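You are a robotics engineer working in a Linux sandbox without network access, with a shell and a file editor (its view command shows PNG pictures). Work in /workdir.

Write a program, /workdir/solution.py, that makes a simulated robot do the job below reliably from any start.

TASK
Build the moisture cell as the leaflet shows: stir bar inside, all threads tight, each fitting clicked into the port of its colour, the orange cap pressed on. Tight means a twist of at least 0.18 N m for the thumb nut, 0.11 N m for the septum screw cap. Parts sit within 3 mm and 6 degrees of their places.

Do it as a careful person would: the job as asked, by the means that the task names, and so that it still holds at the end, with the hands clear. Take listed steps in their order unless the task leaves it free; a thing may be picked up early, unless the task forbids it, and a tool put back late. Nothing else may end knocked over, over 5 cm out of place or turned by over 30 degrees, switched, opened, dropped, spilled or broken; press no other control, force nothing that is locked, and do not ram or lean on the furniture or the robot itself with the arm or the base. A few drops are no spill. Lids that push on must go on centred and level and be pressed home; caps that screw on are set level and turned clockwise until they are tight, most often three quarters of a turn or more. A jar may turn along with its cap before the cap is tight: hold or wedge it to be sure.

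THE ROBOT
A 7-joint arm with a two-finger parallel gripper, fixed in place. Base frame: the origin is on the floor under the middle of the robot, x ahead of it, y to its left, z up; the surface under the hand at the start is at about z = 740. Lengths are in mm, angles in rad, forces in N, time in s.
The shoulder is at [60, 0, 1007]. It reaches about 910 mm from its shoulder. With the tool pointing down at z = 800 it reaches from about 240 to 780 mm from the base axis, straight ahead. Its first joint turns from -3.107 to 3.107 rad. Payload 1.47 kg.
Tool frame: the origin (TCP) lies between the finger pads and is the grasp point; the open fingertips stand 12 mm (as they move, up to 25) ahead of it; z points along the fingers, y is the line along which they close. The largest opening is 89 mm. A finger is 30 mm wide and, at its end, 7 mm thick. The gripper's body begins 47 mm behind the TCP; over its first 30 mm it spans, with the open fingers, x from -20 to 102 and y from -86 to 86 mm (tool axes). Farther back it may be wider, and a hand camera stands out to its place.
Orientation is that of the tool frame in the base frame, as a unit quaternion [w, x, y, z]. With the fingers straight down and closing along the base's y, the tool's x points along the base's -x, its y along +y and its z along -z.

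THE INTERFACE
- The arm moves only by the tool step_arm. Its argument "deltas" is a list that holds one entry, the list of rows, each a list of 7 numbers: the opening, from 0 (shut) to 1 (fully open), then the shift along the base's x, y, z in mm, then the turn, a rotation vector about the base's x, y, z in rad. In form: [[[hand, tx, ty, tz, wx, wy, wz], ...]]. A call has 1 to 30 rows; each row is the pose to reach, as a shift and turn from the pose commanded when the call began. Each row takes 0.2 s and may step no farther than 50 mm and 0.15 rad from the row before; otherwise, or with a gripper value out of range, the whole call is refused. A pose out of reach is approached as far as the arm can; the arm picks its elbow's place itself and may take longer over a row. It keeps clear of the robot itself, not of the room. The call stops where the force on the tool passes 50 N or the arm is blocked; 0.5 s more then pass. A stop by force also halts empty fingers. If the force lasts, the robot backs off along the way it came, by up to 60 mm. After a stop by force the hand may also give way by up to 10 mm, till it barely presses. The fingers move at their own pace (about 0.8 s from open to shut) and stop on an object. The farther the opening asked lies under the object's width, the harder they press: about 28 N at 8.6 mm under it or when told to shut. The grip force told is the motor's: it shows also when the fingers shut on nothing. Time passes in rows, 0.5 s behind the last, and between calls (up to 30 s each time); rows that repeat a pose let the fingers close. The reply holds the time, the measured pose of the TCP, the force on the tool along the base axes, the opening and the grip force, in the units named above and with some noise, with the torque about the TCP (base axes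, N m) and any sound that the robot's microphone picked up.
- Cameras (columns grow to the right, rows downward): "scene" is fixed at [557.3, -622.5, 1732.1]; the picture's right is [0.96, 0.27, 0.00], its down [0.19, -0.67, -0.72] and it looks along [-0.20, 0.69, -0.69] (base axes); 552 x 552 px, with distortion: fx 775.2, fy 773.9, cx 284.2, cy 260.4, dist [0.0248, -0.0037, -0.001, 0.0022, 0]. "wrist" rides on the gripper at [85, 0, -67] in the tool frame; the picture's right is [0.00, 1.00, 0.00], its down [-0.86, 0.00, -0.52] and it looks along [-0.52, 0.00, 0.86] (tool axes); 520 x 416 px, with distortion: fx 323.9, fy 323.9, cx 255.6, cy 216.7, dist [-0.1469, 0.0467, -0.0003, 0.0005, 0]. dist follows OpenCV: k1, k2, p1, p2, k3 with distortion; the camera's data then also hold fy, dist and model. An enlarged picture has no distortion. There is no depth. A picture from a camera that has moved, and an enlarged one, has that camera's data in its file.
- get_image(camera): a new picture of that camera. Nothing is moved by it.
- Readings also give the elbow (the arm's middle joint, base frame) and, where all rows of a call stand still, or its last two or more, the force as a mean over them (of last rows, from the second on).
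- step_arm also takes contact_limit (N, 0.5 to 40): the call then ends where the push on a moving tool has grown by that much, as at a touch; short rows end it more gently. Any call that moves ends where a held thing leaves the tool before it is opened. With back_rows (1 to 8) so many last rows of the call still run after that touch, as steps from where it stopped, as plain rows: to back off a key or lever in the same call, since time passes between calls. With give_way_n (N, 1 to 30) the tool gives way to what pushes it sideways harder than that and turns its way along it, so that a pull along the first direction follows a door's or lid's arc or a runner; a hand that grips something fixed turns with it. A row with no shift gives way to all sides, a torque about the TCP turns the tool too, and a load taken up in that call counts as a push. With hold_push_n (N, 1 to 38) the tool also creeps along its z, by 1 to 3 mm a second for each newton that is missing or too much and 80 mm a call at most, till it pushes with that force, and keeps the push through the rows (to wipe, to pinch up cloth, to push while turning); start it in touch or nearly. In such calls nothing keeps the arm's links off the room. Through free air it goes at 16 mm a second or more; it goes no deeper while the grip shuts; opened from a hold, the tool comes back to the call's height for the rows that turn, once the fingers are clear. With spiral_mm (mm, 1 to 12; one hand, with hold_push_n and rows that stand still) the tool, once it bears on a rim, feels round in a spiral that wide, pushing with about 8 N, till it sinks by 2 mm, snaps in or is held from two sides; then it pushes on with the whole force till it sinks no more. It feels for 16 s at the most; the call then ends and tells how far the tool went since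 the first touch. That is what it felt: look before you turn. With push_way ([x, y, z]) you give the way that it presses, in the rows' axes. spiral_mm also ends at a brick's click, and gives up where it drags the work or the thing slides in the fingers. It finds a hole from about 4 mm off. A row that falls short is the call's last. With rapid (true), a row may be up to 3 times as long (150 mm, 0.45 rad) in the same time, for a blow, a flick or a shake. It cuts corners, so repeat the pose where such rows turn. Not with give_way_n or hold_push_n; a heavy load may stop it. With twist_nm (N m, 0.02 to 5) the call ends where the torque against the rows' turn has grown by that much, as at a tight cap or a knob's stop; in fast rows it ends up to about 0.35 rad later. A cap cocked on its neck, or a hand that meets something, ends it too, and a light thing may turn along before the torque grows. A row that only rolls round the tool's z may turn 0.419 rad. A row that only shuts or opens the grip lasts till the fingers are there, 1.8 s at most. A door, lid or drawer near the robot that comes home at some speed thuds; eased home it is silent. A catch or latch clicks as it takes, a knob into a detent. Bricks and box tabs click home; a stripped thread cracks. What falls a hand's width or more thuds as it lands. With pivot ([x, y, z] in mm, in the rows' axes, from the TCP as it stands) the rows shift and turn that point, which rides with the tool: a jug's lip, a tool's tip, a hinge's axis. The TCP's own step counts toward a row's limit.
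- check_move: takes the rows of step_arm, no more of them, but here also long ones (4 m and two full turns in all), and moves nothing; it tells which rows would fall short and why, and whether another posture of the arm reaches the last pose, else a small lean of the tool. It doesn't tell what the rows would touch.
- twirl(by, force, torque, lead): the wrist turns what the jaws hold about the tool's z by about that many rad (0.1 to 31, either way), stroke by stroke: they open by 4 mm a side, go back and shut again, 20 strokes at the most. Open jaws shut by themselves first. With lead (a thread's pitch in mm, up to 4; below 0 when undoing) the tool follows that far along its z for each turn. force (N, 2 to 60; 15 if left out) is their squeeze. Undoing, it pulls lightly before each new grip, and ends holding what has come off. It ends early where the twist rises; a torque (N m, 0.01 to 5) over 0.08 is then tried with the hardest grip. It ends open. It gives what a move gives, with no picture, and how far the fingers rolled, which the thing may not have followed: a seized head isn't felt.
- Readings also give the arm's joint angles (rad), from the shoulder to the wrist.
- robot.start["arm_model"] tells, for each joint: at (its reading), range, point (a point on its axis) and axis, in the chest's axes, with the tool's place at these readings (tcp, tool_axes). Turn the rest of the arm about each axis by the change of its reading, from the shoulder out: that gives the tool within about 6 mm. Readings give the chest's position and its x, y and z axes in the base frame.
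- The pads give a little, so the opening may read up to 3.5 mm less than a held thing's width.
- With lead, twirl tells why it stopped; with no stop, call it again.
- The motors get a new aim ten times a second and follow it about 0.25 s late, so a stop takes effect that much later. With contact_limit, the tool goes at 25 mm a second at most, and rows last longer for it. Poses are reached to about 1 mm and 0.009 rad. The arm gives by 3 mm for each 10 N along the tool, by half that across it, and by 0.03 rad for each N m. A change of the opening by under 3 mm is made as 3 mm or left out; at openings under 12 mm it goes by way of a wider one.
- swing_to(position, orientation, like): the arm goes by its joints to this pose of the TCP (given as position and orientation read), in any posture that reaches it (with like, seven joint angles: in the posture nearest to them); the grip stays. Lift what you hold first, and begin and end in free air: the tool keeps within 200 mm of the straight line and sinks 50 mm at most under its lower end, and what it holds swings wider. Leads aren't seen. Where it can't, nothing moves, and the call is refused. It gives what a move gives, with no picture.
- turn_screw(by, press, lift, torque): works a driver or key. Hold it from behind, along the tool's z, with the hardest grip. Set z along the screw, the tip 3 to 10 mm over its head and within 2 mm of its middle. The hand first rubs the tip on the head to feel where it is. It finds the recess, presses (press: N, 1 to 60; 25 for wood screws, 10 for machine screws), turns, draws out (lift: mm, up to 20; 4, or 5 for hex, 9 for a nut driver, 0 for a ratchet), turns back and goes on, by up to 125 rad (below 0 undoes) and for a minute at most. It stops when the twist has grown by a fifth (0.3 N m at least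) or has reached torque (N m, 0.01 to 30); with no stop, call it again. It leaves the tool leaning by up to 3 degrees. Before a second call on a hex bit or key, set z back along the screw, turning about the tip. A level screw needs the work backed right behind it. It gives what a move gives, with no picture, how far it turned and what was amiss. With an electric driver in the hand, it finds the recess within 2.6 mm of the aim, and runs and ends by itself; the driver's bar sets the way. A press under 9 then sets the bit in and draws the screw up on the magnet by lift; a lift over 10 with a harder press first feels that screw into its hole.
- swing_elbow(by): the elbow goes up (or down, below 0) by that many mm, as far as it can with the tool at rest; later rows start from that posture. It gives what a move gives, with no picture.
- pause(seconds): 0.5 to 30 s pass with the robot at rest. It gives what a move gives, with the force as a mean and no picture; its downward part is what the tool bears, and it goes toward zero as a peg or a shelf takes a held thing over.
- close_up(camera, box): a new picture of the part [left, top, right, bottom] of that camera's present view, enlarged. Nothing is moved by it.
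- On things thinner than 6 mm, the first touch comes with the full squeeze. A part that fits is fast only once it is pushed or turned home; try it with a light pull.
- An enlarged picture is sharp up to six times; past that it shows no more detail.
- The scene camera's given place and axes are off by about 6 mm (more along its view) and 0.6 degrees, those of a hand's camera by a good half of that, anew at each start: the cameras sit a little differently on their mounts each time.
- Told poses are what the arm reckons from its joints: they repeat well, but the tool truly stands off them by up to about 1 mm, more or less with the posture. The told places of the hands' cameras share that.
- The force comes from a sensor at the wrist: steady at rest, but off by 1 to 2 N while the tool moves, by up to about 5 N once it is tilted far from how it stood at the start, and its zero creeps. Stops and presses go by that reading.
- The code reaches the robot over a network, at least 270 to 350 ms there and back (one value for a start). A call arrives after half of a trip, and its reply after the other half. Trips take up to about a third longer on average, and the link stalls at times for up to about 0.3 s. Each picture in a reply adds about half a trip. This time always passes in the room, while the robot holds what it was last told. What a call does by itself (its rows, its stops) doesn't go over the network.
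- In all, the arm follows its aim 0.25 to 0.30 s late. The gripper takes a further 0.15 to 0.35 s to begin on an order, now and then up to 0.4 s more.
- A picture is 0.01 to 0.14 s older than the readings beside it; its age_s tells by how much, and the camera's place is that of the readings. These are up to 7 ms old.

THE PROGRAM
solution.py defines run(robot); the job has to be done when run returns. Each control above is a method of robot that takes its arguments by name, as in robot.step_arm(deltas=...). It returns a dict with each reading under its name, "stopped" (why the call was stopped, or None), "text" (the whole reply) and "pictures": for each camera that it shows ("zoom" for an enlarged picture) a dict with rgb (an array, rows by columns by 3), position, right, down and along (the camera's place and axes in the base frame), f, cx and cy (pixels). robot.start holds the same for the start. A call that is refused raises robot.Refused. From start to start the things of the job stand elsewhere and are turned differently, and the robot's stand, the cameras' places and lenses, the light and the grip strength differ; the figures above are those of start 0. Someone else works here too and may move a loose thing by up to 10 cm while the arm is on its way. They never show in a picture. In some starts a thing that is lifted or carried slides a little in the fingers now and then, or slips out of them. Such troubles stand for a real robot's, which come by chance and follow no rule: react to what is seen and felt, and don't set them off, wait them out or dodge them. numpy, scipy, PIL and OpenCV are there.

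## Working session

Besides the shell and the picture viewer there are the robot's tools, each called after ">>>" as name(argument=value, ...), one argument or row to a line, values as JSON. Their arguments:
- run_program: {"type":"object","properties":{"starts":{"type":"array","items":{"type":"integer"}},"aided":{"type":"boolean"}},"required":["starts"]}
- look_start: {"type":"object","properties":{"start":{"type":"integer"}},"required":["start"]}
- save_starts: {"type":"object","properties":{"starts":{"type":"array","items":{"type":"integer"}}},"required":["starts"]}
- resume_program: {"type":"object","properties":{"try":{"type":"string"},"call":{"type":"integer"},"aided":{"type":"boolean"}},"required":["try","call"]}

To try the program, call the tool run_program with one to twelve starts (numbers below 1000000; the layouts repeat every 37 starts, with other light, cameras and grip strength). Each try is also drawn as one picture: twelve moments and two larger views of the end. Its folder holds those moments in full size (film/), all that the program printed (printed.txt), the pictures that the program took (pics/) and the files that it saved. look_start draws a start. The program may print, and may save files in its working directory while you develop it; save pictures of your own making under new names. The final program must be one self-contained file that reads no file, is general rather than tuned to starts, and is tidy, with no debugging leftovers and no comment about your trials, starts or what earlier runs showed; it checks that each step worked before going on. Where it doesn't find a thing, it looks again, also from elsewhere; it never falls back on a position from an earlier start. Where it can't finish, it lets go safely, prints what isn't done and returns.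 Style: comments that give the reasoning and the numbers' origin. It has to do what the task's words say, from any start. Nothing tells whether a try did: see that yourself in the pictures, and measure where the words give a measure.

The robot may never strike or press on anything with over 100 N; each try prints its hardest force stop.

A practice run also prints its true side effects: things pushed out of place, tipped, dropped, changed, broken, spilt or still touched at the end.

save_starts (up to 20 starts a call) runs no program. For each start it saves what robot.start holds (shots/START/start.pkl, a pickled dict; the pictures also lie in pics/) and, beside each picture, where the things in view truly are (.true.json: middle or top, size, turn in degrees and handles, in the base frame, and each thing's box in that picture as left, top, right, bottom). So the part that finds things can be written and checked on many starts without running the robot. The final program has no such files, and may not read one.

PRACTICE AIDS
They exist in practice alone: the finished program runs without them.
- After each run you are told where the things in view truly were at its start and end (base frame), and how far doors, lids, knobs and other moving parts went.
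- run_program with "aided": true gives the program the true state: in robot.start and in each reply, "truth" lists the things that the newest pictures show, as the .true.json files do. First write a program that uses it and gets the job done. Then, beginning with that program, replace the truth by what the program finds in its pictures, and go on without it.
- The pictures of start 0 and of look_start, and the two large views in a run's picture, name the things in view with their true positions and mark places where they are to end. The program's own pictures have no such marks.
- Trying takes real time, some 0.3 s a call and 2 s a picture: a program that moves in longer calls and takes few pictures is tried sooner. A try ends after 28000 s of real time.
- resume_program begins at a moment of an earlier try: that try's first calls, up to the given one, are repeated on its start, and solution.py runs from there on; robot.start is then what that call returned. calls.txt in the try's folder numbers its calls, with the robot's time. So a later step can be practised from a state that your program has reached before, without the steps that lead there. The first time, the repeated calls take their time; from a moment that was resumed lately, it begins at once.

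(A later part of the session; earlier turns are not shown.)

```bash
cd /workdir; cat src/90_build*; cat src/80_eyes*
```

```text
# ---------------------------------------------------------------- the leaflet's steps

class Step:
    """A part, its seat in the frame of the thing that takes it, and how far it travels inside that thing.

    rim: the height over its seat at which the close fit begins, if that is less than the entry.
    thread: pitch in mm and the twist to ask for in N m. snaps: it clicks home under a push."""

    def __init__(self, thing, host, seat, entry, rim=None, thread=None, snaps=False):
        self.thing, self.host, self.seat, self.entry, self.rim = thing, host, seat, entry, rim or entry
        self.thread, self.snaps = thread, snaps
        self.inserted = False  # the part stands at or over its seat, with the hand off it
        self.fast = False  # it has been heard to click, or felt to be tight
        self.pressed_again = False
        self.secures = None  # the step before, if its part lies loose till this one is done

    @property
    def goal(self):
        return self.host.pose * self.seat


def leaflet_steps(bench):
    base, part = bench.base, bench.part
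    glass, lid, tube = part(GLASS), part(LID), part(TUBE)
    nuts = [thing for thing in bench.parts if thing.kind is NUT]

    def plug(kind, colour):
        length = kind.grip[1]
        return Step(part(kind), lid, Pose(PORTS[colour] + UP * (PORT_TOP - length)), length, PLUG_LENGTH, snaps=True)

    # The twists are 1.4 times those that count as tight, to allow for the sensor and the pads' give.
    return [Step(glass, base, Pose(UP * (BASE_TOP - BASE_SINK)), 10.5),
            # The fingers reach no deeper into the glass than to 26 mm over its foot.
            Step(part(BAR), glass, Pose([-BAR.middle[2], 0, 26], turn(EY * math.pi / 2)), 50),
            Step(part(RING), glass, Pose(UP * (GLASS.height - 9)), 9),
            Step(lid, base, Pose(UP * (STUD_SHOULDER - BASE_SINK)), 19.5),
            *(Step(nut, base, Pose(stud + UP * (STUD_SHOULDER + LID_TOP - BASE_SINK)), 9.5, thread=(1.0, 0.25))
              for nut, stud in zip(nuts, STUDS)),
            Step(part(SEPTUM), lid, Pose(UP * (NECK_TOP - 8)), 8),
            Step(part(SCREW_CAP), lid, Pose(UP * (NECK_TOP - 9)), 18, 9.5, (2.0, 0.16)),
            plug(TUBE, 'orange'),
            Step(part(SIEVE), tube, Pose(UP * 20), 45.5),
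            Step(part(CAP), tube, Pose(UP * 57), 20, 9, snaps=True),
            plug(DOSER, 'blue'), plug(ELECTRODE, 'black'), plug(STOPPER, 'yellow'), plug(DRAIN, 'green')]


class Build:
    """Goes through the steps, checks each, and mends what goes wrong."""

    def __init__(self, robot):
        self.arm = Arm(robot)
        self.bench = Bench(self.arm.linkage.shoulder)
        self.pilot = Pilot(self.arm, self.bench)
        self.eyes = Eyes(self.pilot)
        self.hands = Hands(self.eyes)
        self.to_do = leaflet_steps(self.bench)
        for before, step in itertools.pairwise(self.to_do):
            step.secures = None if before.thread or before.snaps else before
        self.seen = set()  # the steps whose parts were seen in place since anything last went amiss

    def build(self):
        self.persist(self.eyes.get_bearings, 3)
        while self.to_do:
            step = self.to_do[0]
            if step.thing.kind in (GLASS, LID):
                self.clear_site()
            self.persist(lambda: self.carry_out(step), 7)
            self.to_do.pop(0)
            note('DONE', step.thing.kind.name)

    def persist(self, action, attempts):
        """Tries an action till it goes through, each time with an empty hand."""
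        for left in reversed(range(attempts)):
            try:
                self.empty_hand()
                return action()
            except Trouble as trouble:
                if not left:
                    raise
                print(f'Trying again: {trouble}.')
                self.seen.clear()
                note('TROUBLE', trouble)

    def empty_hand(self):
        """Puts a part that is still held back where it came from, or notes where it was lost."""
        hands, thing = self.hands, self.pilot.carried
        if thing:
            self.arm.grip(self.arm.opening)
            if hands.holding:
                hands.set_down(hands.origin)
            else:
                pose, self.pilot.carried = hands.load, None
                self.eyes.lost[thing] = pose(thing.kind.middle)

    def clear_site(self):
        """Moves away the parts that the hand could no longer get at when their turn comes."""
        bench, poses, hemmed_in = self.bench, {step.thing: step.thing.pose for step in self.to_do}, []
        for step in self.to_do:
            thing = step.thing
            if (thing.pose and step is not self.to_do[0] and BASE.hull.distance(bench.base.pose.local(thing.middle)) < 110
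                    and thing.kind.rests[0] != 'racked' and thing.kind.radius < 20
                    and not any(ways_out(self.pilot, thing, rest) for rest in parking_rests(thing))):
                hemmed_in.append(thing)
            thing.pose = step.goal
        for thing, pose in poses.items():
            thing.pose = pose
        for thing in hemmed_in:
            # What can't be moved now is tried again in its turn.
            with contextlib.suppress(Trouble):
                self.persist(lambda: self.park(thing), 2)

    def park(self, thing, make_room=True):
        """Moves a part to the open bench; if it can't be got at, its nearest neighbour goes first."""
        note('park', thing.kind.name)
        self.seen.clear()
        for _ in range(6):
            if thing.pose is None:
                self.eyes.find_again(thing)
            if plan := parking(self.pilot, self.eyes.finder, thing):
                if self.hands.take(thing, *plan[1:]):
                    self.hands.set_down(plan[0])
                    thing.pose = thing.pose.shifted(-UP * self.bench.clearance(thing.kind, thing.pose))
                    return
            elif plan := shoving(self.pilot, self.eyes.finder, thing):
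                note('drag', plan[0].p, plan[0].axis, plan[2])
                self.hands.shove(thing, *plan)
            elif make_room and (neighbours := self.neighbours(thing)):
                self.park(neighbours[0], False)
            else:
                break
        raise Trouble(f'the fingers can not get at the {thing.kind.name}')

    def neighbours(self, thing):
        """The parts still to be built in that lie within 80 mm of one, the nearest first."""
        points = thing.pose(husk(thing.kind))
        gaps = {step.thing: step.thing.kind.hull.distance(step.thing.pose.local(points)).min() for step in self.to_do
                if step.thing is not thing and step.thing.pose and not step.inserted}
        return sorted((other for other in gaps if gaps[other] < 80), key=gaps.get)

    def fetch(self, step):
        """Takes a part in a hold with which it can be built in, by way of the open bench if need be."""
        thing, kind = step.thing, step.thing.kind
        # The fingers go inside the glass, with the bar and with the ring.
        end = destination(self.pilot, thing, step.goal, (step.host,) if step.host.kind is GLASS else ())
        for _ in range(5):
            if thing.pose is None:
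                self.eyes.find_again(thing)
            if step.secures and step.secures not in self.seen and norm((thing.pose.p - step.goal.p)[:2]) > 30:
                self.carry_out(step.secures)
            plan = best_hold(holds_for(kind, thing.pose, step.goal), source(self.pilot, thing), end)
            note('plan', kind.name, plan and (plan[0].cost, plan[1].cost, plan[0].tool.axis, plan[0].tool(UP * tips_ahead(plan[0].width))))
            if plan is None:
                self.park(thing)
            elif self.hands.take(thing, *plan):
                return end.approach(plan[0])
        raise Trouble(f'the {kind.name} could not be taken')

    def carry_out(self, step):
        thing = step.thing
        # A part that slipped out over its place may have fallen into it.
        if thing in self.eyes.lost and norm((self.eyes.lost[thing] - step.goal(thing.kind.middle))[:2]) < 30:
            self.look_at(step)
        if not step.inserted:
            self.insert(step)
        if step.thread and not step.fast:
            self.tighten(step)
        if step.snaps and not step.fast:
            self.arm.clicked = False
            self.hands.press(thing, step.goal)
            step.fast = self.arm.clicked
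        height = self.look_at(step)
        if height is None:
            raise Trouble(f'the {thing.kind.name} is not at its place')
        if height > 2.5 or (step.snaps and not step.fast):
            # A push fit is pressed once more before it is taken out and put in afresh.
            step.inserted, step.fast = step.snaps and not step.pressed_again, False
            step.pressed_again = step.inserted
            raise Trouble(f'the {thing.kind.name} is not home and stands {height:.0f} mm over its seat')
        self.seen.add(step)

    def look_at(self, step):
        """Looks for a part at its place and records what is seen; gives its height over its seat, or None."""
        thing, goal, eyes = step.thing, step.goal, self.eyes
        thing.pose, heights = goal, []
        if thing.kind is BAR:
            thing.pose = eyes.bar_in_glass(step.host)
            heights = [0.0] if thing.pose else []
        else:
            # Bad news is believed only when further looks bear it out.
            for _ in eyes.stations_round(thing, goal):
                if pose := eyes.on_cell(thing, goal, step.host):
                    heights.append(pose.p[2] - goal.p[2])
                    if heights[-1] < 2:
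                        break
            if heights and min(heights) > 2.5:
                thing.pose = goal.shifted(UP * min(heights))
        step.inserted = bool(heights)
        if heights:
            eyes.lost.pop(thing, None)
        else:
            thing.pose, step.fast = None, False
            eyes.lost.setdefault(thing, goal(thing.kind.middle))
        return min(heights, default=None)

    def insert(self, step):
        """Brings a part to its place and takes it as far home as the hold allows."""
        hands, kind = self.hands, step.thing.kind
        placing = self.fetch(step)
        self.arm.clicked = step.fast = False
        for _ in range(3):
            goal = hands.carry(placing, step.entry + 15, step.host)
            if self.lower(step, goal):
                break
        else:
            raise Trouble(f'the {kind.name} does not go in')
        if step.thread:
            self.start_thread(step, goal)
        else:
            step.fast = step.snaps and self.arm.clicked
            step.inserted = True
            hands.let_go(placing.opening, step.goal)

    def lower(self, step, goal):
        """Lowers the carried part into its place; tells whether it went in. If not, it is lifted out again."""
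        arm, hands = self.arm, self.hands
        hands.aim(goal, step.entry + 3)
        if step.thing.kind is BAR:
            return hands.feel_down(hands.left(goal)) < 15
        if step.entry > step.rim + 20 and hands.feel_down(step.entry - step.rim) < 3:
            # A thin tail goes in first, with room to spare; it is the plug that needs the aim.
            hands.aim(goal, step.rim + 3, UP * (step.entry - step.rim))
        # Threads and the ramps of clicks begin well over the seat, but past the rim.
        past_rim = step.rim - 1.3
        enough = past_rim if step.thread else past_rim - 2 if step.snaps else 2.0
        for second_try in (False, True):
            if second_try:
                hands.feel_round()
                note('spiral', hands.left(goal), arm.wrench, arm.clicked)
            hands.feel_down(hands.left(goal) + 2, stride=2.5 if step.rim < 30 else 3.5)
            left = hands.left(goal)
            note('touch', left, arm.wrench)
            if left < past_rim and not step.thread and (step.snaps or left > 1):
                # The pads' friction bears 26 N; if the tool sinks past the seat, the part slides in them.
                hands.push(26 if step.snaps else 8, goal.p, arm.pose.p[2] - left + (-2.5 if step.snaps else 1))
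            if hands.left(goal) < enough:
                return True
        # A part that sticks is in after all; pulling harder would lift what it sticks in.
        return bool(arm.shift(UP * (step.entry + 3 - hands.left(goal)), stride=5, contact_limit=6))

    def start_thread(self, step, goal):
        """Gives a nut or cap its first turn with the grip that brought it, so that it can't tip on its thread."""
        left, (pitch, torque) = self.hands.left(goal), step.thread
        step.thing.pose, self.pilot.carried, step.inserted = goal, None, True
        rolled, _ = self.hands.twirl(2 * math.pi, pitch, torque)
        self.run_down(step, goal, left - rolled * pitch / (2 * math.pi))

    def run_down(self, step, goal, left):
        """Turns a threaded part that stands between the open fingers, `left` mm over its seat, till it is tight."""
        arm, kind, (pitch, torque) = self.arm, step.thing.kind, step.thread
        for _ in range(5):
            # The part may have slid in the fingers on its way, so each round begins with the pads well down on it.
            tips = kind.grip[1] + 1.5 + max(left, 0)
            arm.settle(Pose(goal(UP * (tips + tips_ahead(kind.grip[0]))), arm.pose.R), within=0.6)
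            rolled, step.fast = self.hands.twirl(20, pitch, torque)
            left -= rolled * pitch / (2 * math.pi)
            note('twirled', left, step.fast)
            if step.fast:
                break
        self.hands.rise()
        if not step.fast:
            raise Trouble(f'the {kind.name} did not get tight')

    def tighten(self, step):
        """Comes back to a threaded part that stands on its thread."""
        kind, goal = step.thing.kind, step.goal
        left = self.look_at(step)
        if left is None:
            raise Trouble(f'the {kind.name} is not at its place')
        hold = holds_for(kind, goal, goal)[0]
        coming = destination(self.pilot, step.thing, goal).approach(hold)
        if coming.pose is None:
            raise Trouble(f'there is no room to turn the {kind.name}')
        self.pilot.set_jaws(coming.opening)
        above = (coming.pose * hold.tool).shifted(UP * (max(left, 0) + 25))
        self.pilot.travel(above, coming.posture)
        if self.hands.feel_down(25) > 2.5:
            raise Trouble(f'the fingers met something on their way to the {kind.name}')
        self.run_down(step, goal, left)

    def withdraw(self):
        """Leaves the hand empty, open and well above the bench."""
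        for _ in range(2):
            with contextlib.suppress(Trouble):
                self.empty_hand()
        with contextlib.suppress(Trouble):
            self.arm.shift(UP * self.pilot.headroom(self.arm.pose, 39))
            if not self.pilot.carried:
                self.pilot.set_jaws(FULL_OPEN)
< truncated lines 301-323 >
...t, self.arm, self.bench = pilot, pilot.arm, pilot.bench
        self.finder = Finder(self.bench)
        self.bench_colour = None
        self.lost = {}  # for each part whose place is unknown, the point where it was last

    def wide_view(self, point, yaws, distance=450):
        """The bench round a point, with wide open fingers; None if no such view is in reach."""
        self.pilot.set_jaws(FULL_OPEN)
        # With a pitch of 0.54 the camera looks straight down.
        poses = [self.arm.viewpoint(point, distance, yaw, pitch) for yaw in yaws for pitch in (0.54, 0.35, 0.7, 0.15)]
        return self.arm.look() if self.pilot.go_to_any(poses) else None

    def wide_views(self, stations, aside=0.0):
        """Views of places given in the base's frame, taken from the nearer end of the row on."""
        base = self.bench.base.pose
        points = [base([x, y, 0]) for x, y in stations]
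        if norm(points[-1] - self.arm.pose.p) < norm(points[0] - self.arm.pose.p):
            points.reverse()
        views = [self.wide_view(point, [base.yaw + math.pi / 2 + aside]) for point in points]
        return [view for view in views if view]

    def first_glances(self):
        yield View(self.arm.robot.start['pictures']['scene'])
        shoulder = self.arm.linkage.shoulder * [1, 1, 0] + UP * self.bench.level
        for way in bearing(self.arm.pose.p - shoulder) + np.array([0, 0.7, -0.7, -1.4, -2.1]):
            if view := self.wide_view(shoulder + heading(way) * 480, [way], 480):
                yield view
                yield View(self.arm.call('get_image', camera='scene')['pictures']['scene'])

    def get_bearings(self):
        """Finds the base and the leaflet, calibrates the hand camera on the base, and finds all else."""
        arm, bench = self.arm, self.bench
        bench.base.pose = next(filter(None, map(self.finder.find_base, self.first_glances())), None)
        if bench.base.pose is None:
            raise Trouble('the base was not found')
        # The fingers hide all but the middle 240 mm of the near side, so the stations are 220 apart.
        views = self.wide_views([(x, -35) for x in (-330, -110, 110, 330)])
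        if len(views) < 2:
            raise Trouble('the bench could not be surveyed')
        base = bench.base.pose
        nearest = min(views, key=lambda view: norm(view.eye - base.p))
        guesses = [base.turned(turn(UP * yaw), base.p) for yaw in (-0.04, 0, 0.04)]
        base = fit([nearest], BASE.solids, search(nearest, BASE.solids, None, guesses, 35)[0], LEVEL_MOVES, (4, 2))[0]
        bench.base.pose = base
        self.finder.find_leaflet(views)
        arm.mount, bench.base.pose, agreement = calibrate(views + self.views_round_base(), base)
        if agreement < 0.5:
            raise Trouble('the hand camera could not be calibrated')
        bench.level = bench.base.pose.p[2] - BASE_SINK
        self.finder.find_leaflet(views)
        for view in views:
            view.balance(bench.shapes())
        self.bench_colour = np.median([np.median(view.bench_colour.reshape(-1, 3), axis=0) for view in views], axis=0)
        self.finder.find_area(views)
        things = bench.parts[:10] + bench.stands + bench.parts[10:]
        self.identify(things, views, 1)
        rounds = self.rounds(views)
        while not all(thing.pose for thing in things) and (views := next(rounds, None)):
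            self.identify(things, views)

    def views_round_base(self):
        """Close views of the base's ring and studs from all sides, upright and leaning."""
        arm, base = self.arm, self.bench.base.pose
        marks = base(np.vstack([solid.corners() for solid in BASE_MARKS]))
        outward = bearing(base.p - arm.linkage.shoulder)
        return [arm.look(marks, 15) for aside, pitch in ((-2.4, 0.1), (-1.4, 0.8), (0, 0.1), (1.4, 0.8), (2.4, 0.1))
                if self.pilot.go_to_any([arm.viewpoint(base([0, 10, 75]), distance, outward + aside, pitch)
                                         for distance in (215, 250, 290)])]

    def identify(self, things, views, ways=4):
        """Looks in some views for those of the things that are missing, resting in up to so many ways."""
        for thing in things:
            if thing.pose is None:
                self.finder.find(thing, views, thing.kind.rests[:max(ways, 2 * (thing.kind is SIEVE))])

    def rounds(self, views=(), point=None):
        """Gives sets of wide views: one round a point, if there is one, then rows over the bench from other sides."""
        if point is not None:
            point = point * [1, 1, 0] + UP * self.bench.level
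            if view := self.wide_view(point, bearing(point - self.arm.linkage.shoulder) + np.array([0, 0.8, -0.8]), 380):
                view.balance(self.bench.shapes())
                yield [view]
        for stations, aside in (([(x, -110) for x in (-400, -200, 0, 200, 400)], 0.0),
                                ([(x, 110) for x in (-330, -110, 110, 330)], 0.5),
                                ([(x, 0) for x in (-420, -210, 0, 210, 420)], -0.7)):
            fresh = self.wide_views(stations, aside)
            for view in fresh:
                view.balance(self.bench.shapes())
            views = [*views[-4:], *fresh]
            yield views

    def find_again(self, thing):
        """Looks for a part that isn't where it was: first round that place, then all over the bench.

        One that has fallen, or seems to be just where it was missed, may lean on something and is studied."""
        fell, likely, studied = thing in self.lost, None, []
        point, thing.pose = thing.middle if thing.pose else self.lost.get(thing), None
        if (lift := self.bench.level + 150 - self.arm.pose.p[2]) > 0:
            self.arm.shift(UP * lift)  # well over the part, wherever it now is
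        for views in self.rounds(point=point):
            hunch = self.finder.find(thing, views, thing.kind.rests)
            if thing.pose and not fell and (point is None or norm((thing.middle - point)[:2]) > 12):
                break
            likely, thing.pose = likely or thing.pose, None
            for place, radius in ((hunch and hunch(thing.kind.middle), 35), (point, 70)):
                if thing.pose is None and place is not None and not any(
                        norm((place - other)[:2]) + radius < wide + 20 for other, wide in studied):
                    studied.append((place, radius))
                    self.study(thing, place, radius)
            if thing.pose:
                break
        thing.pose = thing.pose or likely
        if thing.pose is None:
            raise Trouble(f'the {thing.kind.name} was not found')
        self.lost.pop(thing, None)

    def study(self, thing, point, radius):
        """Looks from three sides for a part that has fallen within a radius of a point."""
        self.pilot.set_jaws(FULL_OPEN)
        point, reach, views = np.array([*point[:2], self.bench.level + 15]), radius + thing.kind.size, []
        for _ in self.stations(point + [heading(spin) * radius / 2 for spin in SPINS[::2]], 170 + reach, (), 0.1):
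            views.append(self.close_up(point[None], reach, ()))
            views[-1].balance(self.bench.shapes())
        if len(views) > 1:
            self.finder.find_fallen(thing, views, point, radius)
        for other in self.bench.parts if thing.pose else ():
            if (other is not thing and other.pose and self.bench.clearance(other.kind, other.pose) < 1
                    and norm(other.middle - thing.middle) < other.kind.size + thing.kind.size + 20):
                self.finder.recheck(other, views)

    def covered(self, tool, points, skip):
        """The share of some points that things hide from the camera while the tool is at a pose."""
        eye = self.arm.camera_at(tool).p
        return np.mean(np.any([hidden(place.local(points), place.local(eye), solids)
                               for solids, place in self.bench.shapes(skip)], axis=0))

    def stations(self, points, distance, skip, pitch=-0.15, used=()):
        """Goes to see some points from three sides, less the directions that are used up; the clearest views first.

        Far out, or beside the leaflet, the views have to differ in pitch instead."""
        arm, used = self.arm, list(used)
        ranked = [(self.covered(tool, points, skip) + abs(extra), tool) for extra in (0, -0.5, 0.5) for yaw in SPINS[::2]
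                  for tool in [arm.viewpoint(points.mean(0), distance, yaw, pitch + extra)]]
        poses = [tool for _, tool in sorted(ranked, key=lambda pair: pair[0])]
        while len(used) < 3:
            poses = [tool for tool in poses if all(angle_between(arm.camera_at(tool).axis, way) > 0.45 for way in used)]
            if not poses or not self.pilot.go_to_any(poses):
                return
            used.append(arm.camera_at(arm.pose).axis)
            yield

    def close_up(self, points, border, skip):
        """An enlarged picture of some points, with all things but those to skip as screens."""
        view = self.arm.look(points, border)
        view.bench_colour = self.bench_colour
        middle = np.mean(points, axis=0)
        view.screens = self.bench.screens(view.eye, middle, np.linalg.norm(points - middle, axis=1).max(), skip)
        return view

    def inspect(self, thing):
        """Measures a loose part from close by; gives its pose, or None if it isn't within 12 mm."""
        kind, pose = thing.kind, thing.pose
        view = self.close_up(pose(husk(kind)), 18, (thing,))
        view.balance(self.bench.shapes())
        turns = leans(pose) or kind.period
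        guesses = [pose.turned(turn(UP * yaw), thing.middle) for yaw in (np.linspace(-0.24, 0.24, 9) if turns else [0])]
        pose, _ = search(view, kind.solids, kind.skin, guesses, 12, 0.35)
        pose, share = fit([view], kind.solids, pose, LEVEL_MOVES if turns else LEVEL_SHIFTS)
        score = evidence([view], kind.solids, kind.skin, pose, 0.8)
        note('inspect', kind.name, pose.p - thing.pose.p, share, score, show=(view, kind.solids, pose))
        return pose if score > 0.2 and share > 0.36 else None

    def sight(self, host, view):
        """How far from its recorded place a fixed thing appears: the arm's own error differs from posture
        to posture, by about 0.5 mm. Nought if the picture doesn't tell."""
        solids = BASE_MARKS if host.kind is BASE else host.kind.solids
        found, _ = search(view, solids, None, [host.pose], 2.0, 0.3)
        found, share = fit([view], solids, found, SHIFTS, (1.0, 0.6, 0.4, 0.3), (1, 1, 10))
        drift = (found.p - host.pose.p) * [1, 1, 0]
        note('sight', host.kind.name, found.p - host.pose.p, share, show=(view, solids, found))
        return drift if share > 0.45 and norm(drift) < 2.5 else np.zeros(3)

    def in_hand(self, view):
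        """The carried part's pose in tool axes as a picture shows it, and how well its edges fit.

        The pads keep it in their middle plane, so it can slide and swing in that but hardly otherwise."""
        kind, tool = self.pilot.carried.kind, view.tool
        x, y, z = tool.R.T
        pose, moves = tool * self.pilot.seat, freedoms([x, y, z], [x, y, z])
        firm = 0.3 if kind in (LID, RING) else 20
        fits = []
        # Parts slide down; the soft ring may also creep up between the pads.
        for slide, swing in itertools.product((0, 3, 7, -3, -7) if kind is RING else (0, 3, 7), (0, 0.1, -0.1)):
            guess = pose.turned(turn(y * swing), tool(UP * 15)).shifted(-UP * slide)
            found, share = fit([view], kind.solids, guess, moves, (2, 1.2, 0.7, 0.4, 0.3), (0.3, 1, 0.3, firm, 0.3, firm))
            fits.append((share - 0.008 * abs(slide) - 0.2 * abs(swing), found))
        share, pose = max(fits, key=lambda pair: pair[0])
        note('in hand', (tool.inverse() * pose).p - self.pilot.seat.p,
             rotvec_of((tool.inverse() * pose).R @ self.pilot.seat.R.T), share, show=(view, kind.solids, pose))
        return tool.inverse() * pose, share

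    def stations_round(self, thing, pose):
        """Goes to look at a part on the cell from three sides, beginning where it is if the view is good."""
        arm, middle = self.arm, pose(thing.kind.middle)
        camera, used = arm.camera_at(arm.pose), []
        if arm.pose.axis[2] < -0.85 and norm(camera.p - middle) < 260 and angle_between(camera.axis, middle - camera.p) < 0.5:
            used.append(unit(middle - camera.p))
            yield
        yield from self.stations(pose(husk(thing.kind)), 215, (thing,), used=used)

    def on_cell(self, thing, goal, host):
        """The pose in which a part stands at or over its place, from where the hand is; None if it isn't seen."""
        kind = thing.kind
        view = self.close_up(goal(husk(kind)), 20, (thing, host))
        view.screens.append((kind.solids, goal))
        goal = goal.shifted(self.sight(host, view))
        view.screens = self.bench.screens(view.eye, goal(kind.middle), kind.size + 15, (thing,))
        # One picture hardly tells height from distance, but the small parts have next to no sideways play.
        sideways = 1 if kind in (GLASS, RING, LID) else 30
        poses = [fit([view], kind.solids, goal.shifted(UP * height), SHIFTS, (1.5, 0.8, 0.4, 0.3),
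                     (sideways, sideways, 0.01))[0] for height in (0, 3, 6, 9, 13)]
        # Through the screw cap's hole the septum shows.
        skin = [np.char.replace(kind.skin[0], 'black', 'red'), kind.skin[1]] if kind is SCREW_CAP else kind.skin
        # Much of a part is hidden once it is built in, so what is in sight has to do.
        scores = [score * min(1, share / 0.2)
                  for _, score, share in (sweep(view, kind.solids, skin, pose, 0.4, 0.2) for pose in poses)]
        pose = poses[int(np.argmax(scores))]
        note('on cell', kind.name, pose.p - goal.p, np.array(scores), show=(view, kind.solids, pose))
        return pose if max(scores) > 0.2 else None

    def bar_in_glass(self, glass):
        """Looks straight down into the glass; gives the pose of the stir bar on its floor, or None."""
        arm, floor = self.arm, glass.pose(UP * (GLASS_FLOOR + BAR.radius))
        for yaw in arm.pose.yaw + np.array([0, 1.6, -1.6]):
            if self.pilot.go_to_any([arm.viewpoint(floor, 250, yaw + aside, 0.54) for aside in (0, 0.5, -0.5, 1, -1)]):
                view = self.close_up(floor[None], 32, (glass,))
                view.screens = []
                poses = [upright(floor, spin) * Pose(-EX * BAR.middle[2], turn(EY * math.pi / 2)) for spin in SPINS[:12]]
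                pose, _ = search(view, BAR.solids, None, poses, 18)
                pose, share = fit([view], BAR.solids, pose, LEVEL_MOVES)
                note('bar', pose(BAR.middle) - floor, share, evidence([view], BAR.solids, None, pose, 0.4),
                     show=(view, BAR.solids, pose))
                if share > 0.5:
                    return pose
        return None
```

```bash
cd /workdir; cat src/40_arm* src/50_bench*
```

```text
# ---------------------------------------------------------------- the arm

FULL_OPEN = 89.0


class Trouble(Exception):
    """A step went wrong in a way that a fresh attempt may mend."""


def tips_ahead(width):
    """How far the fingertips stand ahead of the TCP: they swing on 55 mm links, from 12 to 25."""
    return math.sqrt(55 ** 2 - (width / 2 - 8.9) ** 2) - 30


def tool_down(p, yaw, pitch=0.0):
    """Fingers down, the camera's side towards `yaw`; a pitch swings the fingers towards that side."""
    return Pose(p, np.column_stack([heading(yaw), heading(yaw - math.pi / 2), -UP]) @ turn(EY * pitch))


def finger_solids(width):
    tip = tips_ahead(width)
    return [block for side in (-1, 1) for block in (
        Block((-16.5, 16.5), (side * width / 2, side * (width / 2 + 9)), (tip - 45, tip)),
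        Block((-16.5, 16.5), (side * (width / 2 + 6), side * (width / 2 + 16)), (tip - 62, tip - 14)),
        Block((-14, 14), (side * (width / 2 + 6), side * (width / 2 + 40)), (tip - 72, tip - 48)))]


def lattice(x, y, z, spacing):
    """Points on the faces of a box."""
    axes = [np.linspace(a, b, max(2, math.ceil(abs(b - a) / spacing) + 1)) for a, b in (x, y, z)]
    points = np.array(list(itertools.product(*axes)))
    return points[((points == points[0]) | (points == points[-1])).any(1)]


# Body, camera, camera bracket and the box on the far side, in tool axes.
HAND_BODY = [((-21, 21), (-50, 50), (-85, -47)), ((-34, 34), (-50, 50), (-155, -95)), ((68, 108), (-15, 15), (-100, -54)),
             ((35, 68), (-7, 7), (-140, -100)), ((-64, -30), (-21, 21), (-137, -82))]


@functools.cache
def hand_points(width, tight=False):
    """Points on the hand at an opening (whole mm), each with the room that it needs round it.

    For tight places the margins are smaller, and the points closer so that no stud slips between them."""
    tip, points, room = tips_ahead(width), [], []
    for rise in (0, 3, 7, 12, 18, 25, 33, 42, 52, 61):
        # A finger is 7 mm thick at its end and thickens towards its joint; its corners are rounded.
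        half = 12.5 if rise == 0 else 15.5
        ring = lattice((-half, half), (width / 2, width / 2 + 7 + 0.42 * rise), (0, 0), 4.5)[::2]
        ring = ring[(np.abs(ring[:, 0]) == half) | (ring[:, 1] == ring[0, 1]) | (ring[:, 1] == ring[-1, 1])
                    | (rise == 0)]
        points.append(ring + UP * (tip - rise))
        room.append(np.full(len(ring), (0.5 + 0.05 * rise) * (0.4 if tight else 1)))
    joint, elbow = np.array([0, width / 2 + 33, tip - 61]), np.array([0, 58 + 0.33 * width, -52 - 0.3 * width])
    link = np.array([joint + (elbow - joint) * t + EX * x for t in np.linspace(0, 1, 6) for x in (-8, 0, 8)])
    finger = np.vstack(points + [link])
    room = np.concatenate(room + [np.full(len(link), 5.0 if tight else 7.0)])
    body = np.vstack([lattice(*spans, 7.5 if tight else 13) for spans in HAND_BODY])
    return (np.vstack([finger, finger * [1, -1, 1], body]),
            np.concatenate([room, room, np.full(len(body), 3.0 if tight else 7.0)]))


class Linkage:
    """The arm's joints as robot.start describes them; all methods take many postures at once."""

    def __init__(self, start):
        model, chest = start['arm_model'], np.array(start['chest position'])
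        self.at = np.array(model['at'])
        self.low, self.high = np.array(model['range']).T
        self.points, self.axes = np.array(model['point']) + chest, unit(model['axis'])
        self.tool = Pose(model['tcp'] + chest, Rotation.from_matrix(np.transpose(model['tool_axes'])).as_matrix())
        self.shoulder = self.points[1]
        # Past these bends the hand would come near the forearm.
        self.low[5], self.high[5] = max(self.low[5], -1.5), min(self.high[5], 2.3)
        self.shunned = []  # postures to which the robot has refused to swing

    def forward(self, q):
        """Tool axes and places, and the joints' points and axes."""
        R, p = np.tile(np.eye(3), (len(q), 1, 1)), np.zeros((len(q), 3))
        points, axes = [], []
        for k, (point, axis) in enumerate(zip(self.points, self.axes)):
            points.append(R @ point + p)
            axes.append(R @ axis)
            K, a = np.cross(np.eye(3), axis), (q[:, k] - self.at[k])[:, None, None]
            R = R @ (np.eye(3) + np.sin(a) * K + (1 - np.cos(a)) * (K @ K))
            p = points[-1] - R @ point
        return R @ self.tool.R, R @ self.tool.p + p, np.stack(points, 1), np.stack(axes, 1)

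    def inverse(self, poses, seed=None):
        """Elbow-up postures for tool poses, and how awkward each is (infinite if out of reach)."""
        want_R, want_p = np.array([pose.R for pose in poses]), np.array([pose.p for pose in poses])
        if seed is None:
            wrist = want_p - 240 * want_R[:, :, 2] - self.shoulder
            q = np.tile([0, 0, 0, 1.7, 0, 1.3, 0.0], (len(poses), 1))
            q[:, 0] = np.arctan2(wrist[:, 1], wrist[:, 0])
            # Roll the hand as it would be rolled after standing the wanted pose upright.
            level = [shortest_turn(pose.axis, -UP) @ pose.R[:, 0] for pose in poses]
            q[:, 6] = wrap(q[:, 0] - [bearing(x) for x in level])
            q[:, 5] -= 1.2 * (want_R[:, :2, 2] * unit(wrist[:, :2])).sum(1)
        else:
            q = np.tile(np.array(seed, float), (len(poses), 1))
        for k in range(45):
            q = np.clip(q, self.low + 0.06, self.high - 0.06)
            R, p, points, axes = self.forward(q)
            # Lengths count in units of 300 mm, to weigh about as much as angles.
            miss = np.hstack([(want_p - p) / 300, Rotation.from_matrix(want_R @ R.transpose(0, 2, 1)).as_rotvec()])
            J = np.concatenate([np.cross(axes, p[:, None] - points) / 300, axes], 2).transpose(0, 2, 1)
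            wish = (np.maximum(self.low + 0.35 - q, 0) - np.maximum(q - self.high + 0.35, 0)) * 0.8
            if seed is None:
                wish[:, 2] -= 0.25 * q[:, 2]
            wish *= k < 35
            grown = J @ J.transpose(0, 2, 1) + np.eye(6) * (0.02 if k < 12 else 0.001)
            step = wish + (J.transpose(0, 2, 1) @ np.linalg.solve(grown, miss[..., None] - J @ wish[..., None]))[..., 0]
            q = q + step * np.minimum(1, 0.4 / np.maximum(np.abs(step).max(1, keepdims=True), 1e-9))
        room = np.minimum(q - self.low, self.high - q).min(1)
        weakest = np.linalg.svd(J, compute_uv=False)[:, -1]
        # Awkward are joints near their ends, a stretched arm, and an elbow far back where no camera sees it.
        awkward = (8 * np.maximum(0.4 - room, 0) + 25 * np.maximum(0.22 - weakest, 0) + 0.3 * q[:, 2] ** 2
                   + 0.2 * q[:, 4] ** 2 + 6 * np.maximum(-0.55 - q[:, 1], 0))
        for posture in self.shunned:
            awkward += 6 * (np.abs(q - posture)[:, :6].max(1) < 0.25)
        return q, np.where((np.abs(miss).max(1) < 1e-3) & (room > 0.05) & (q[:, 3] > 0.6), awkward, np.inf)

    def pose(self, q):
        R, p, _, _ = self.forward(np.array([q]))
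        return Pose(p[0], R[0])

    def give(self, q):
        """How far (mm, rad) the tool yields to each N and N m: as the robot's data say, and by another
        1.2 mrad for each N m on a joint. The joints' share sends a tool that is pushed up outward as well."""
        R, p, points, axes = (a[0] for a in self.forward(np.array([q])))
        J = np.hstack([np.cross(axes, p - points) / 1000, axes]).T
        wrist = linalg.block_diag(R @ np.diag([0.15, 0.15, 0.3]) @ R.T, 0.03 * np.eye(3))
        return wrist + np.diag([1.2] * 3 + [0.0012] * 3) @ J @ J.T

    def limbs(self, q):
        """Balls that enclose the wrist, the forearm and the elbow: centres and radii."""
        R, p, points, _ = (a[0] for a in self.forward(np.array([q])))
        wrist = [p - R[:, 2] * back for back in (170, 210, 250)]
        forearm = np.linspace(points[5], points[3], 8)
        return np.vstack([wrist, forearm]), np.array([52] * 3 + [62, 62] + [75] * 6)


class Arm:
    """The robot's controls in terms of poses."""

    def __init__(self, robot):
        self.robot, self.reading = robot, robot.start
        self.linkage = Linkage(robot.start)
        self.opening = min(FULL_OPEN, self.reading['width'] + 0.5)
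        self.lens = View(robot.start['pictures']['wrist'])
        self.camera_in_tool = self.linkage.tool.inverse() * self.lens.told
        self.mount = Pose()
        self.zero = np.zeros(6)
        self.clicked = False  # whether a click has been heard since this was last reset

    def call(self, control, **arguments):
        try:
            reply = getattr(self.robot, control)(**arguments)
        except self.robot.Refused as refusal:
            raise Trouble(f'{control} was refused: {refusal}') from refusal
        if 'position' in reply:
            self.reading = reply
        self.clicked |= any(line.startswith('heard') and ('snap' in line or 'click' in line)
                            for line in reply['text'].splitlines())
        return reply

    @property
    def pose(self):
        w, x, y, z = self.reading['orientation']
        return Pose(self.reading['position'], Rotation.from_quat([x, y, z, w]).as_matrix())

    @property
    def posture(self):
        return np.array(self.reading['joint angles'])

    @property
    def width(self):
        return self.reading['width']

    @property
    def wrench(self):
        """Force and torque on the tool, over what the sensor read when it was last known to be free."""
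        return np.array([*self.reading.get('mean force', self.reading['wrist_force']), *self.reading['torque']]) - self.zero

    def tare(self):
        self.zero = self.zero + self.wrench

    def rows(self, steps, **options):
        """Runs rows of (shift, turn) from the commanded pose; gives why it stopped, or None."""
        hand = self.opening / FULL_OPEN
        return self.call('step_arm', deltas=[[[hand, *map(float, step)] for step in steps]], **options)['stopped']

    def shift(self, shift, rotvec=(0, 0, 0), stride=30.0, **options):
        """A straight move by so much, `stride` mm a row."""
        move = np.concatenate([shift, rotvec])
        count = max(1, math.ceil(norm(shift) / stride), math.ceil(norm(rotvec) / 0.12))
        for first in range(0, count, 30):
            stopped = self.rows([move * (k + 1) / count for k in range(min(30, count - first))], **options)
            if stopped:
                return stopped
        return None

    def move(self, pose, stride=30.0, **options):
        now = self.pose
        return self.shift(pose.p - now.p, rotvec_of(pose.R @ now.R.T), stride, **options)

    def settle(self, pose, point=(0, 0, 0), within=0.4):
        """Nudges the tool till a point that rides with it stands over its place.

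        Each move ends some 0.3 mm off at random, so small misses are averaged rather than chased."""
        for count in (2, 3, 4):
            miss = pose(point) - self.pose(point)
            if norm(miss * [1, 1, 0.4]) < within * count / 2:
                break
            self.shift(miss if norm(miss) > 1.4 else miss / count)

    def bear(self, force, point):
        """Moves the commanded pose so that the tool pushes straight down through a point with a force."""
        wanted = force * np.concatenate([UP, np.cross(point - self.pose.p, UP) / 1000])
        move = self.linkage.give(self.posture) @ (self.wrench - wanted)
        self.shift(move[:3], move[3:], stride=4.0)

    def grip(self, opening):
        self.opening = float(np.clip(opening, 0, FULL_OPEN))
        self.rows(np.zeros((2, 6)))

    def swing(self, q, splits=2):
        """Goes to a posture by the joints. A refused swing is halved: its way may have sagged too far."""
        pose = self.linkage.pose(q)
        x, y, z, w = Rotation.from_matrix(pose.R).as_quat().tolist()
        try:
            return self.call('swing_to', position=pose.p.tolist(), orientation=[w, x, y, z], like=q.tolist())['stopped']
        except Trouble:
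            if not splits:
                self.linkage.shunned.append(q)
                raise
        return self.swing((self.posture + q) / 2, splits - 1) or self.swing(q, splits - 1)

    def camera_at(self, tool):
        return tool * self.camera_in_tool * self.mount

    def viewpoint(self, point, distance, yaw, pitch=0.0):
        """The tool pose that has a point on the camera's axis, at a distance."""
        camera = self.camera_at(tool_down((0, 0, 0), yaw, pitch))
        return tool_down(point - camera.axis * distance - camera.p, yaw, pitch)

    def look(self, points=None, border=0.0):
        """A picture of the hand camera, enlarged to frame some points with a border (mm) if given."""
        if points is None:
            picture = self.call('get_image', camera='wrist')['pictures']['wrist']
        else:
            camera, size = self.camera_at(self.pose), self.lens.size
            pixels = self.lens.project(np.atleast_2d(points), camera)
            pad = border * self.lens.focal[0] / max(camera.local(np.atleast_2d(points))[:, 2].mean(), 50)
            # Beyond six times an enlargement shows no more detail.
            half = size / 2 * np.clip(((np.ptp(pixels, axis=0) + 2 * pad) / size).max(), 1 / 6, 1)
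            centre = np.clip((pixels.min(0) + pixels.max(0)) / 2, half, size - half)
            box = np.round([*(centre - half), *(centre + half)]).astype(int).tolist()
            picture = self.call('close_up', camera='wrist', box=box)['pictures']['zoom']
        # The camera's told place and the tool's differ by a millimetre or so; all is reckoned from the tool's.
        view = View(picture)
        view.tool = Pose(self.pose.p, view.told.R @ self.camera_in_tool.R.T)
        view.told = view.tool * self.camera_in_tool
        view.camera = view.told * self.mount
        view.fingers = [(finger_solids(self.width), view.tool)]
        return view


# ---------------------------------------------------------------- the bench and moving over it

BENCH_LEVEL = 740.0


@functools.cache
def husk(kind):
    """Points on the outside of a part, for keeping it clear of other things while it is carried."""
    return np.vstack([solid.edges(np.array([1e4, 0, 0]), 6)[0] for solid in kind.solids])


class Bench:
    """What is known to stand where."""

    def __init__(self, shoulder):
        self.level = BENCH_LEVEL
        self.base, self.leaflet = Thing(BASE), Thing(LEAFLET)
        self.stands = [Thing(kind) for kind in STANDS]
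        self.parts = [Thing(kind) for kind in PARTS]
        self.column = Thing(Kind('robot', [Lathe([(-400, 100), (80, 100)])]), Pose(shoulder))

    def things(self):
        every = [self.base, self.leaflet, self.column, *self.stands, *self.parts]
        return [thing for thing in every if thing.pose is not None]

    def part(self, kind):
        return next(thing for thing in self.parts if thing.kind is kind)

    def gaps(self, points, need, skip=(), enough=40.0):
        """The gaps between balls (centres, radii) and all things but those to skip, up to `enough`."""
        need = np.broadcast_to(need, points.shape[:-1]).ravel()
        cloud = points.reshape(-1, 3)
        gaps = np.full(len(cloud), float(enough))
        for thing in self.things():
            if thing in skip:
                continue
            reach = thing.kind.size + need.max() + enough
            k = np.flatnonzero(np.abs(cloud[:, 0] - thing.middle[0]) < reach)
            k = k[np.abs(cloud[k, 1] - thing.middle[1]) < reach]
            if len(k):
                own = thing.pose.local(cloud[k])
                near = thing.kind.hull.distance(own) - need[k] < gaps[k]
                k, own = k[near], own[near]
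            for solid in thing.kind.solids if len(k) else ():
                gaps[k] = np.minimum(gaps[k], solid.distance(own) - need[k])
        return gaps.reshape(points.shape[:-1])

    def room(self, points, need, skip=()):
        return float(self.gaps(points, need, skip).min())

    def shapes(self, skip=()):
        return [(thing.kind.solids, thing.pose) for thing in self.things() if thing not in skip]

    def screens(self, eye, point, radius, skip=()):
        """The things that may hide a ball from the eye."""
        line, need = np.linspace(point, eye, 40), np.linspace(radius, 0, 40) + 5
        return [(thing.kind.solids, thing.pose) for thing in self.things() if thing not in skip
                and (thing.kind.hull.distance(thing.pose.local(line)) < need).any()]

    def clearance(self, kind, pose):
        """How high over the bench the lowest point of a part is."""
        return pose.p[2] - kind.extent(-pose.R[2]) - self.level

    def resting(self, kind, rest, point, yaw):
        """The pose of a thing that rests on the bench, or in the rack, with its middle over a point."""
        R = turn(UP * yaw) @ turn(EY * TILTS[rest])
        origin = RACK_TOP - kind.grip[1] if rest == 'racked' else 0 if rest == 'upright' else kind.extent(-R[2])
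        return kind.placed([*point[:2], self.level + origin + R[2] @ kind.middle], R)


class Pilot:
    """Takes the hand, and what it carries, from place to place without touching anything."""

    def __init__(self, arm, bench):
        self.arm, self.bench, self.linkage = arm, bench, arm.linkage
        self.carried, self.seat = None, None  # the thing in the hand, and its pose in tool axes
        self.blocked = []  # tool poses on the way to which the hand has met something unforeseen

    def gap(self, tool, q=None, width=None):
        """The least gap between the arm, with its load, and the bench or anything on it."""
        points, need = hand_points(round(self.arm.width if width is None else width))
        if self.carried:
            load = self.seat(husk(self.carried.kind))
            points, need = np.vstack([points, load]), np.concatenate([need, np.zeros(len(load))])
        points = tool(points)
        gap = min(self.bench.room(points, need, (self.carried,)), np.min(points[:, 2] - need) - self.bench.level)
        return gap if q is None else min(gap, self.limb_gap(q))

    def limb_gap(self, q):
        points, need = self.linkage.limbs(q)
        return min(self.bench.room(points, need, (self.carried, self.bench.column)),
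                   np.min(points[:, 2] - need) - self.bench.level)

    def clear_way(self, a, b, margin):
        """Whether the straight way between two postures keeps a margin (mm) all along."""
        # No point of the hand moves by more than these many mm for each radian of a joint.
        length = np.abs(b - a) @ [800, 800, 500, 600, 250, 280, 130]
        return all(self.gap(self.linkage.pose(q), q) >= margin
                   for q in np.linspace(a, b, math.ceil(length / 45) + 2))

    def raised(self, q, lift):
        """The posture with the tool lifted, and drawn in if it is far out; None if there is none."""
        tool = self.linkage.pose(q)
        inward = unit((self.linkage.shoulder - tool.p) * [1, 1, 0])
        postures, awkward = self.linkage.inverse([tool.shifted(UP * lift + inward * pull) for pull in (0, 50, 110)], q)
        return next((posture for posture, cost in zip(postures, awkward) if cost < np.inf), None)

    def headroom(self, tool, margin, width=None):
        """How far the tool has to rise to have a margin all round."""
        return next((lift for lift in range(0, 200, 15) if self.gap(tool.shifted(UP * lift), None, width) >= margin), 0)

    def rise(self, lift):
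        if lift and (stopped := self.arm.shift(UP * lift)):
            raise Trouble(f'the hand stopped on its way up ({stopped})')

    def set_jaws(self, opening):
        """Opens or shuts the empty fingers, higher up if they have no room for that here."""
        self.rise(max(self.headroom(self.arm.pose, 8, width) for width in np.linspace(self.arm.width, opening, 4)))
        self.arm.grip(opening)

    def travel(self, goal, posture):
        """Rises straight up till it is clear, swings over, and sinks straight down to the goal.

        It ends in the posture for the goal that is nearest to the one given."""
        arm = self.arm
        (posture,), _ = self.linkage.inverse([goal], posture)
        if norm(self.linkage.pose(posture).p - goal.p) > 3:
            raise Trouble('a pose is out of reach')
        self.rise(self.headroom(arm.pose, 24))
        drop = self.headroom(goal, 24)
        start, end = arm.posture, self.raised(posture, drop) if drop else posture
        for a, b in itertools.pairwise(self.route(start, posture if end is None else end)):
            # Short swings stay near the way that was checked.
            count = math.ceil(np.max(np.abs(b - a) / [0.9, 0.8, 1.0, 1.0, 1.5, 1.2, 3.2]))
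            for q in np.linspace(a, b, count + 1)[1:]:
                if stopped := arm.swing(q):
                    raise Trouble(f'the arm stopped on its way ({stopped})')
        if norm(goal.p - arm.pose.p) > 2 and (stopped := arm.move(goal)):
            raise Trouble(f'the hand stopped on its way down ({stopped})')

    def route(self, start, end):
        """Postures from start to end between which the arm can swing freely."""
        margin = min(20, *(self.gap(self.linkage.pose(q), q) - 3 for q in (start, end)))
        lifts = (0, 70, 140, 240)
        lifted = functools.cache(lambda k, lift: self.raised((start, end)[k], lift))
        for first, last in sorted(itertools.product(lifts, lifts), key=sum):
            stops = [start] + [lifted(k, lift) for k, lift in enumerate((first, last)) if lift] + [end]
            if all(q is not None for q in stops) and all(
                    self.clear_way(a, b, margin) for a, b in itertools.pairwise(stops)):
                return stops
        raise Trouble('no clear way was found')

    def go_to_any(self, poses):
        """Goes to the easiest of some tool poses, the earlier ones preferred; tells if one was reached."""
        postures, awkward = self.linkage.inverse(poses)
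        for k in np.argsort(awkward + 0.4 * np.arange(len(poses))):
            if awkward[k] < 5 and self.gap(poses[k], postures[k]) > 15:
                with contextlib.suppress(Trouble):
                    self.travel(poses[k], postures[k])
                    return True
        return False
```

```bash
cd /workdir; grep -n "stopper" runs/021_start40/log.txt | head -30; cat dev/hook.py | head -80; cat dev/y1.py
```

```text
32:# find port stopper 0.59
38:# find stopper stand 0.64
567:# plan port stopper (np.float64(3.0672856889980045), np.float64(0.013917079457235077), array([-0.98,  0.  , -0.2 ]), array([-3.,  0., 31.]))
573:# inspect port stopper [0.12 0.94 0.  ] 0.8 0.75
633:# TROUBLE the port stopper does not go in
649:# plan port stopper (np.float64(3.01238241867941), np.float64(0.046024824043464425), array([ 1.,  0., -0.]), array([ 1.,  0., 36.]))
654:# inspect port stopper [-1.37  1.63  0.  ] 0.84 0.73
691:# on cell port stopper [-0.    0.07  0.02] [0.51 0.38 0.18 0.1  0.04]
692:truth [('port stopper', array([ 16.4 , -21.24, 137.49]), 1)]
694:# DONE port stopper
# ---- development hooks
import pickle, time, os, traceback
np.set_printoptions(precision=2, suppress=True, linewidth=220)
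LOG=open('log.txt','w',buffering=1)
def log(*a): print(*a,file=LOG)
DEV={'n':0,'pics':0,'truth':None,'t0':time.time()}
_call=Arm.call
def _logged(self, control, **k):
    DEV['n']+=1
    t=time.time()
    try: r=_call(self,control,**k)
    except Trouble as e:
        DEV['n']-=1; log(DEV['n'],control,'REFUSED',e); raise
    if r.get('truth'): DEV['truth']=r['truth']
    if control in('get_image','close_up'):
        P=dict(list(r['pictures'].values())[0]); P['width']=self.width; P['truth']=r.get('truth'); P['q']=self.reading['joint angles']; P['tcp']=self.reading['position']
        pickle.dump(P,open('p%03d.pkl'%DEV['n'],'wb'))
        log(DEV['n'],control,r.get('position'))
    elif 'position' in r:
        a={x:y for x,y in k.items() if x not in('deltas','position','orientation','like')}
        if 'deltas' in k: a=(len(k['deltas'][0]),np.array(k['deltas'][0][-1]),a)
        extra=[l for l in r['text'].splitlines() if l.split(':')[0] not in ('t','position','orientation','wrist_force','mean force','torque','width','grip_force','joint angles','elbow','chest position','chest axes',"joints allow a turn about the tool's z of")]
        log(DEV['n'],control,a,'t',r['t'],'p',r['position'],'F',r.get('mean force',r['wrist_force']),'T',r['torque'],'w',r['width'],r['grip_force'],*(['q',r['joint angles'],'dq %.2f'%np.abs(np.array(k['like'])-r['joint angles']).max()] if 'like' in k else []),*extra,'%.1fs'%(time.time()-t))
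    return r
Arm.call=_logged
class Proxy:
    def __init__(s,robot,start): s._r=robot; s.start=start
    def __getattr__(s,k): return getattr(s._r,k)
def resumed_arm(robot,folder):
    arm=Arm(Proxy(robot,pickle.load(open('/workdir/runs/%s/start.pkl'%folder,'rb'))))
    if 'position' in robot.start: arm.reading=robot.start
    else: arm.call('pause',seconds=0.5)
    return arm

def note(*a,show=None):
    if a[0]=='DONE': done_hook(a[1])
    log('#',*[round(x,2) if isinstance(x,float) else x for x in a])
    if show:
        view,solids,pose=show
        f='o%03d.png'%DEV['n']
        im=cv2.imread(f) if os.path.exists(f) else np.ascontiguousarray(view.rgb[...,::-1].clip(0,255).astype(np.uint8))
        P,T=outline(solids,pose,view.eye,4/view.scale(pose.p)); P=P[view.sees(pose(P))]
        for u in view.project(pose(P)): cv2.circle(im,(int(u[0]*8),int(u[1]*8)),5,(0,255,0),-1,cv2.LINE_AA,3)
        cv2.imwrite(f,im)
NAMES={'cell stir bar':'stir bar','cell lid':'lid','platinum electrode':'electrode','drying tube cap':'orange cap'}
def truth_of(thing,bench):
    T=[t for t in DEV['truth'] or [] if NAMES.get(t['name'],t['name'])==thing.kind.name]
    return [(bench.base.pose.local(t['centre']),t['tilt'],t['yaw']) for t in T]
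def save_state(job,tag):
    b=job.bench; every=[b.base,b.leaflet]+b.stands+b.parts
    pickle.dump(dict(poses=[(t.pose and (t.pose.p,t.pose.R),0) for t in every],todo=len(job.to_do),level=b.level,mount=(job.arm.mount.p,job.arm.mount.R),area=job.eyes.finder.area,colour=job.eyes.bench_colour,opening=job.arm.opening,start=DEV['start'],n=DEV['n']),open('state_%s.pkl'%tag,'wb'))
    log('=== STATE',tag,'call',DEV['n'])
def load_state(job,S):
    b=job.bench; every=[b.base,b.leaflet]+b.stands+b.parts
    for t,(p,f) in zip(every,S['poses']): t.pose=p and Pose(*p)
    b.level=S['level']; job.arm.mount=Pose(*S['mount']); job.eyes.finder.area=S['area']; job.eyes.bench_colour=S['colour']; job.arm.opening=S['opening']; DEV['n']=S['n']
SKIP=(); RESUME=None
def done_hook(name):
    j=DEV['job']
    if DEV['truth']: log('truth',[(t['name'],j.bench.base.pose.local(t['centre']),t['tilt']) for t in DEV['truth'] if NAMES.get(t['name'],t['name'])==name])
    save_state(j,'%02d'%(15-len(j.to_do)))
_gb=Eyes.get_bearings
def _gb2(self):
    if not RESUME: _gb(self); self.arm.shift(UP*1); save_state(DEV['job'],'00')
Eyes.get_bearings=_gb2
_co=Build.carry_out
def _co2(self,step):
    if step.thing.kind not in SKIP: _co(self,step)
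Build.carry_out=_co2
_bi=Build.__init__
def _bi2(self,robot):
    S=RESUME and pickle.load(open('/workdir/runs/%s.pkl'%RESUME,'rb'))
    DEV['start']=S['start'] if S else robot.start; DEV['job']=self
    _bi(self,Proxy(robot,DEV['start']))
    if S:
        for st in self.to_do[:15-S['todo']]: st.inserted=st.fast=True; self.seen.add(st)
        load_state(self,S); self.to_do=self.to_do[15-S['todo']:]
        if 'position' in robot.start: self.arm.reading=robot.start
        else: self.arm.call('pause',seconds=0.5); DEV['n']=S['n']+1
Build.__init__=_bi2
_run=run
def run(robot):
    try: _run(robot)
    except Exception:
        log(traceback.format_exc()); raise
    log('END',time.time()-DEV['t0'])
```

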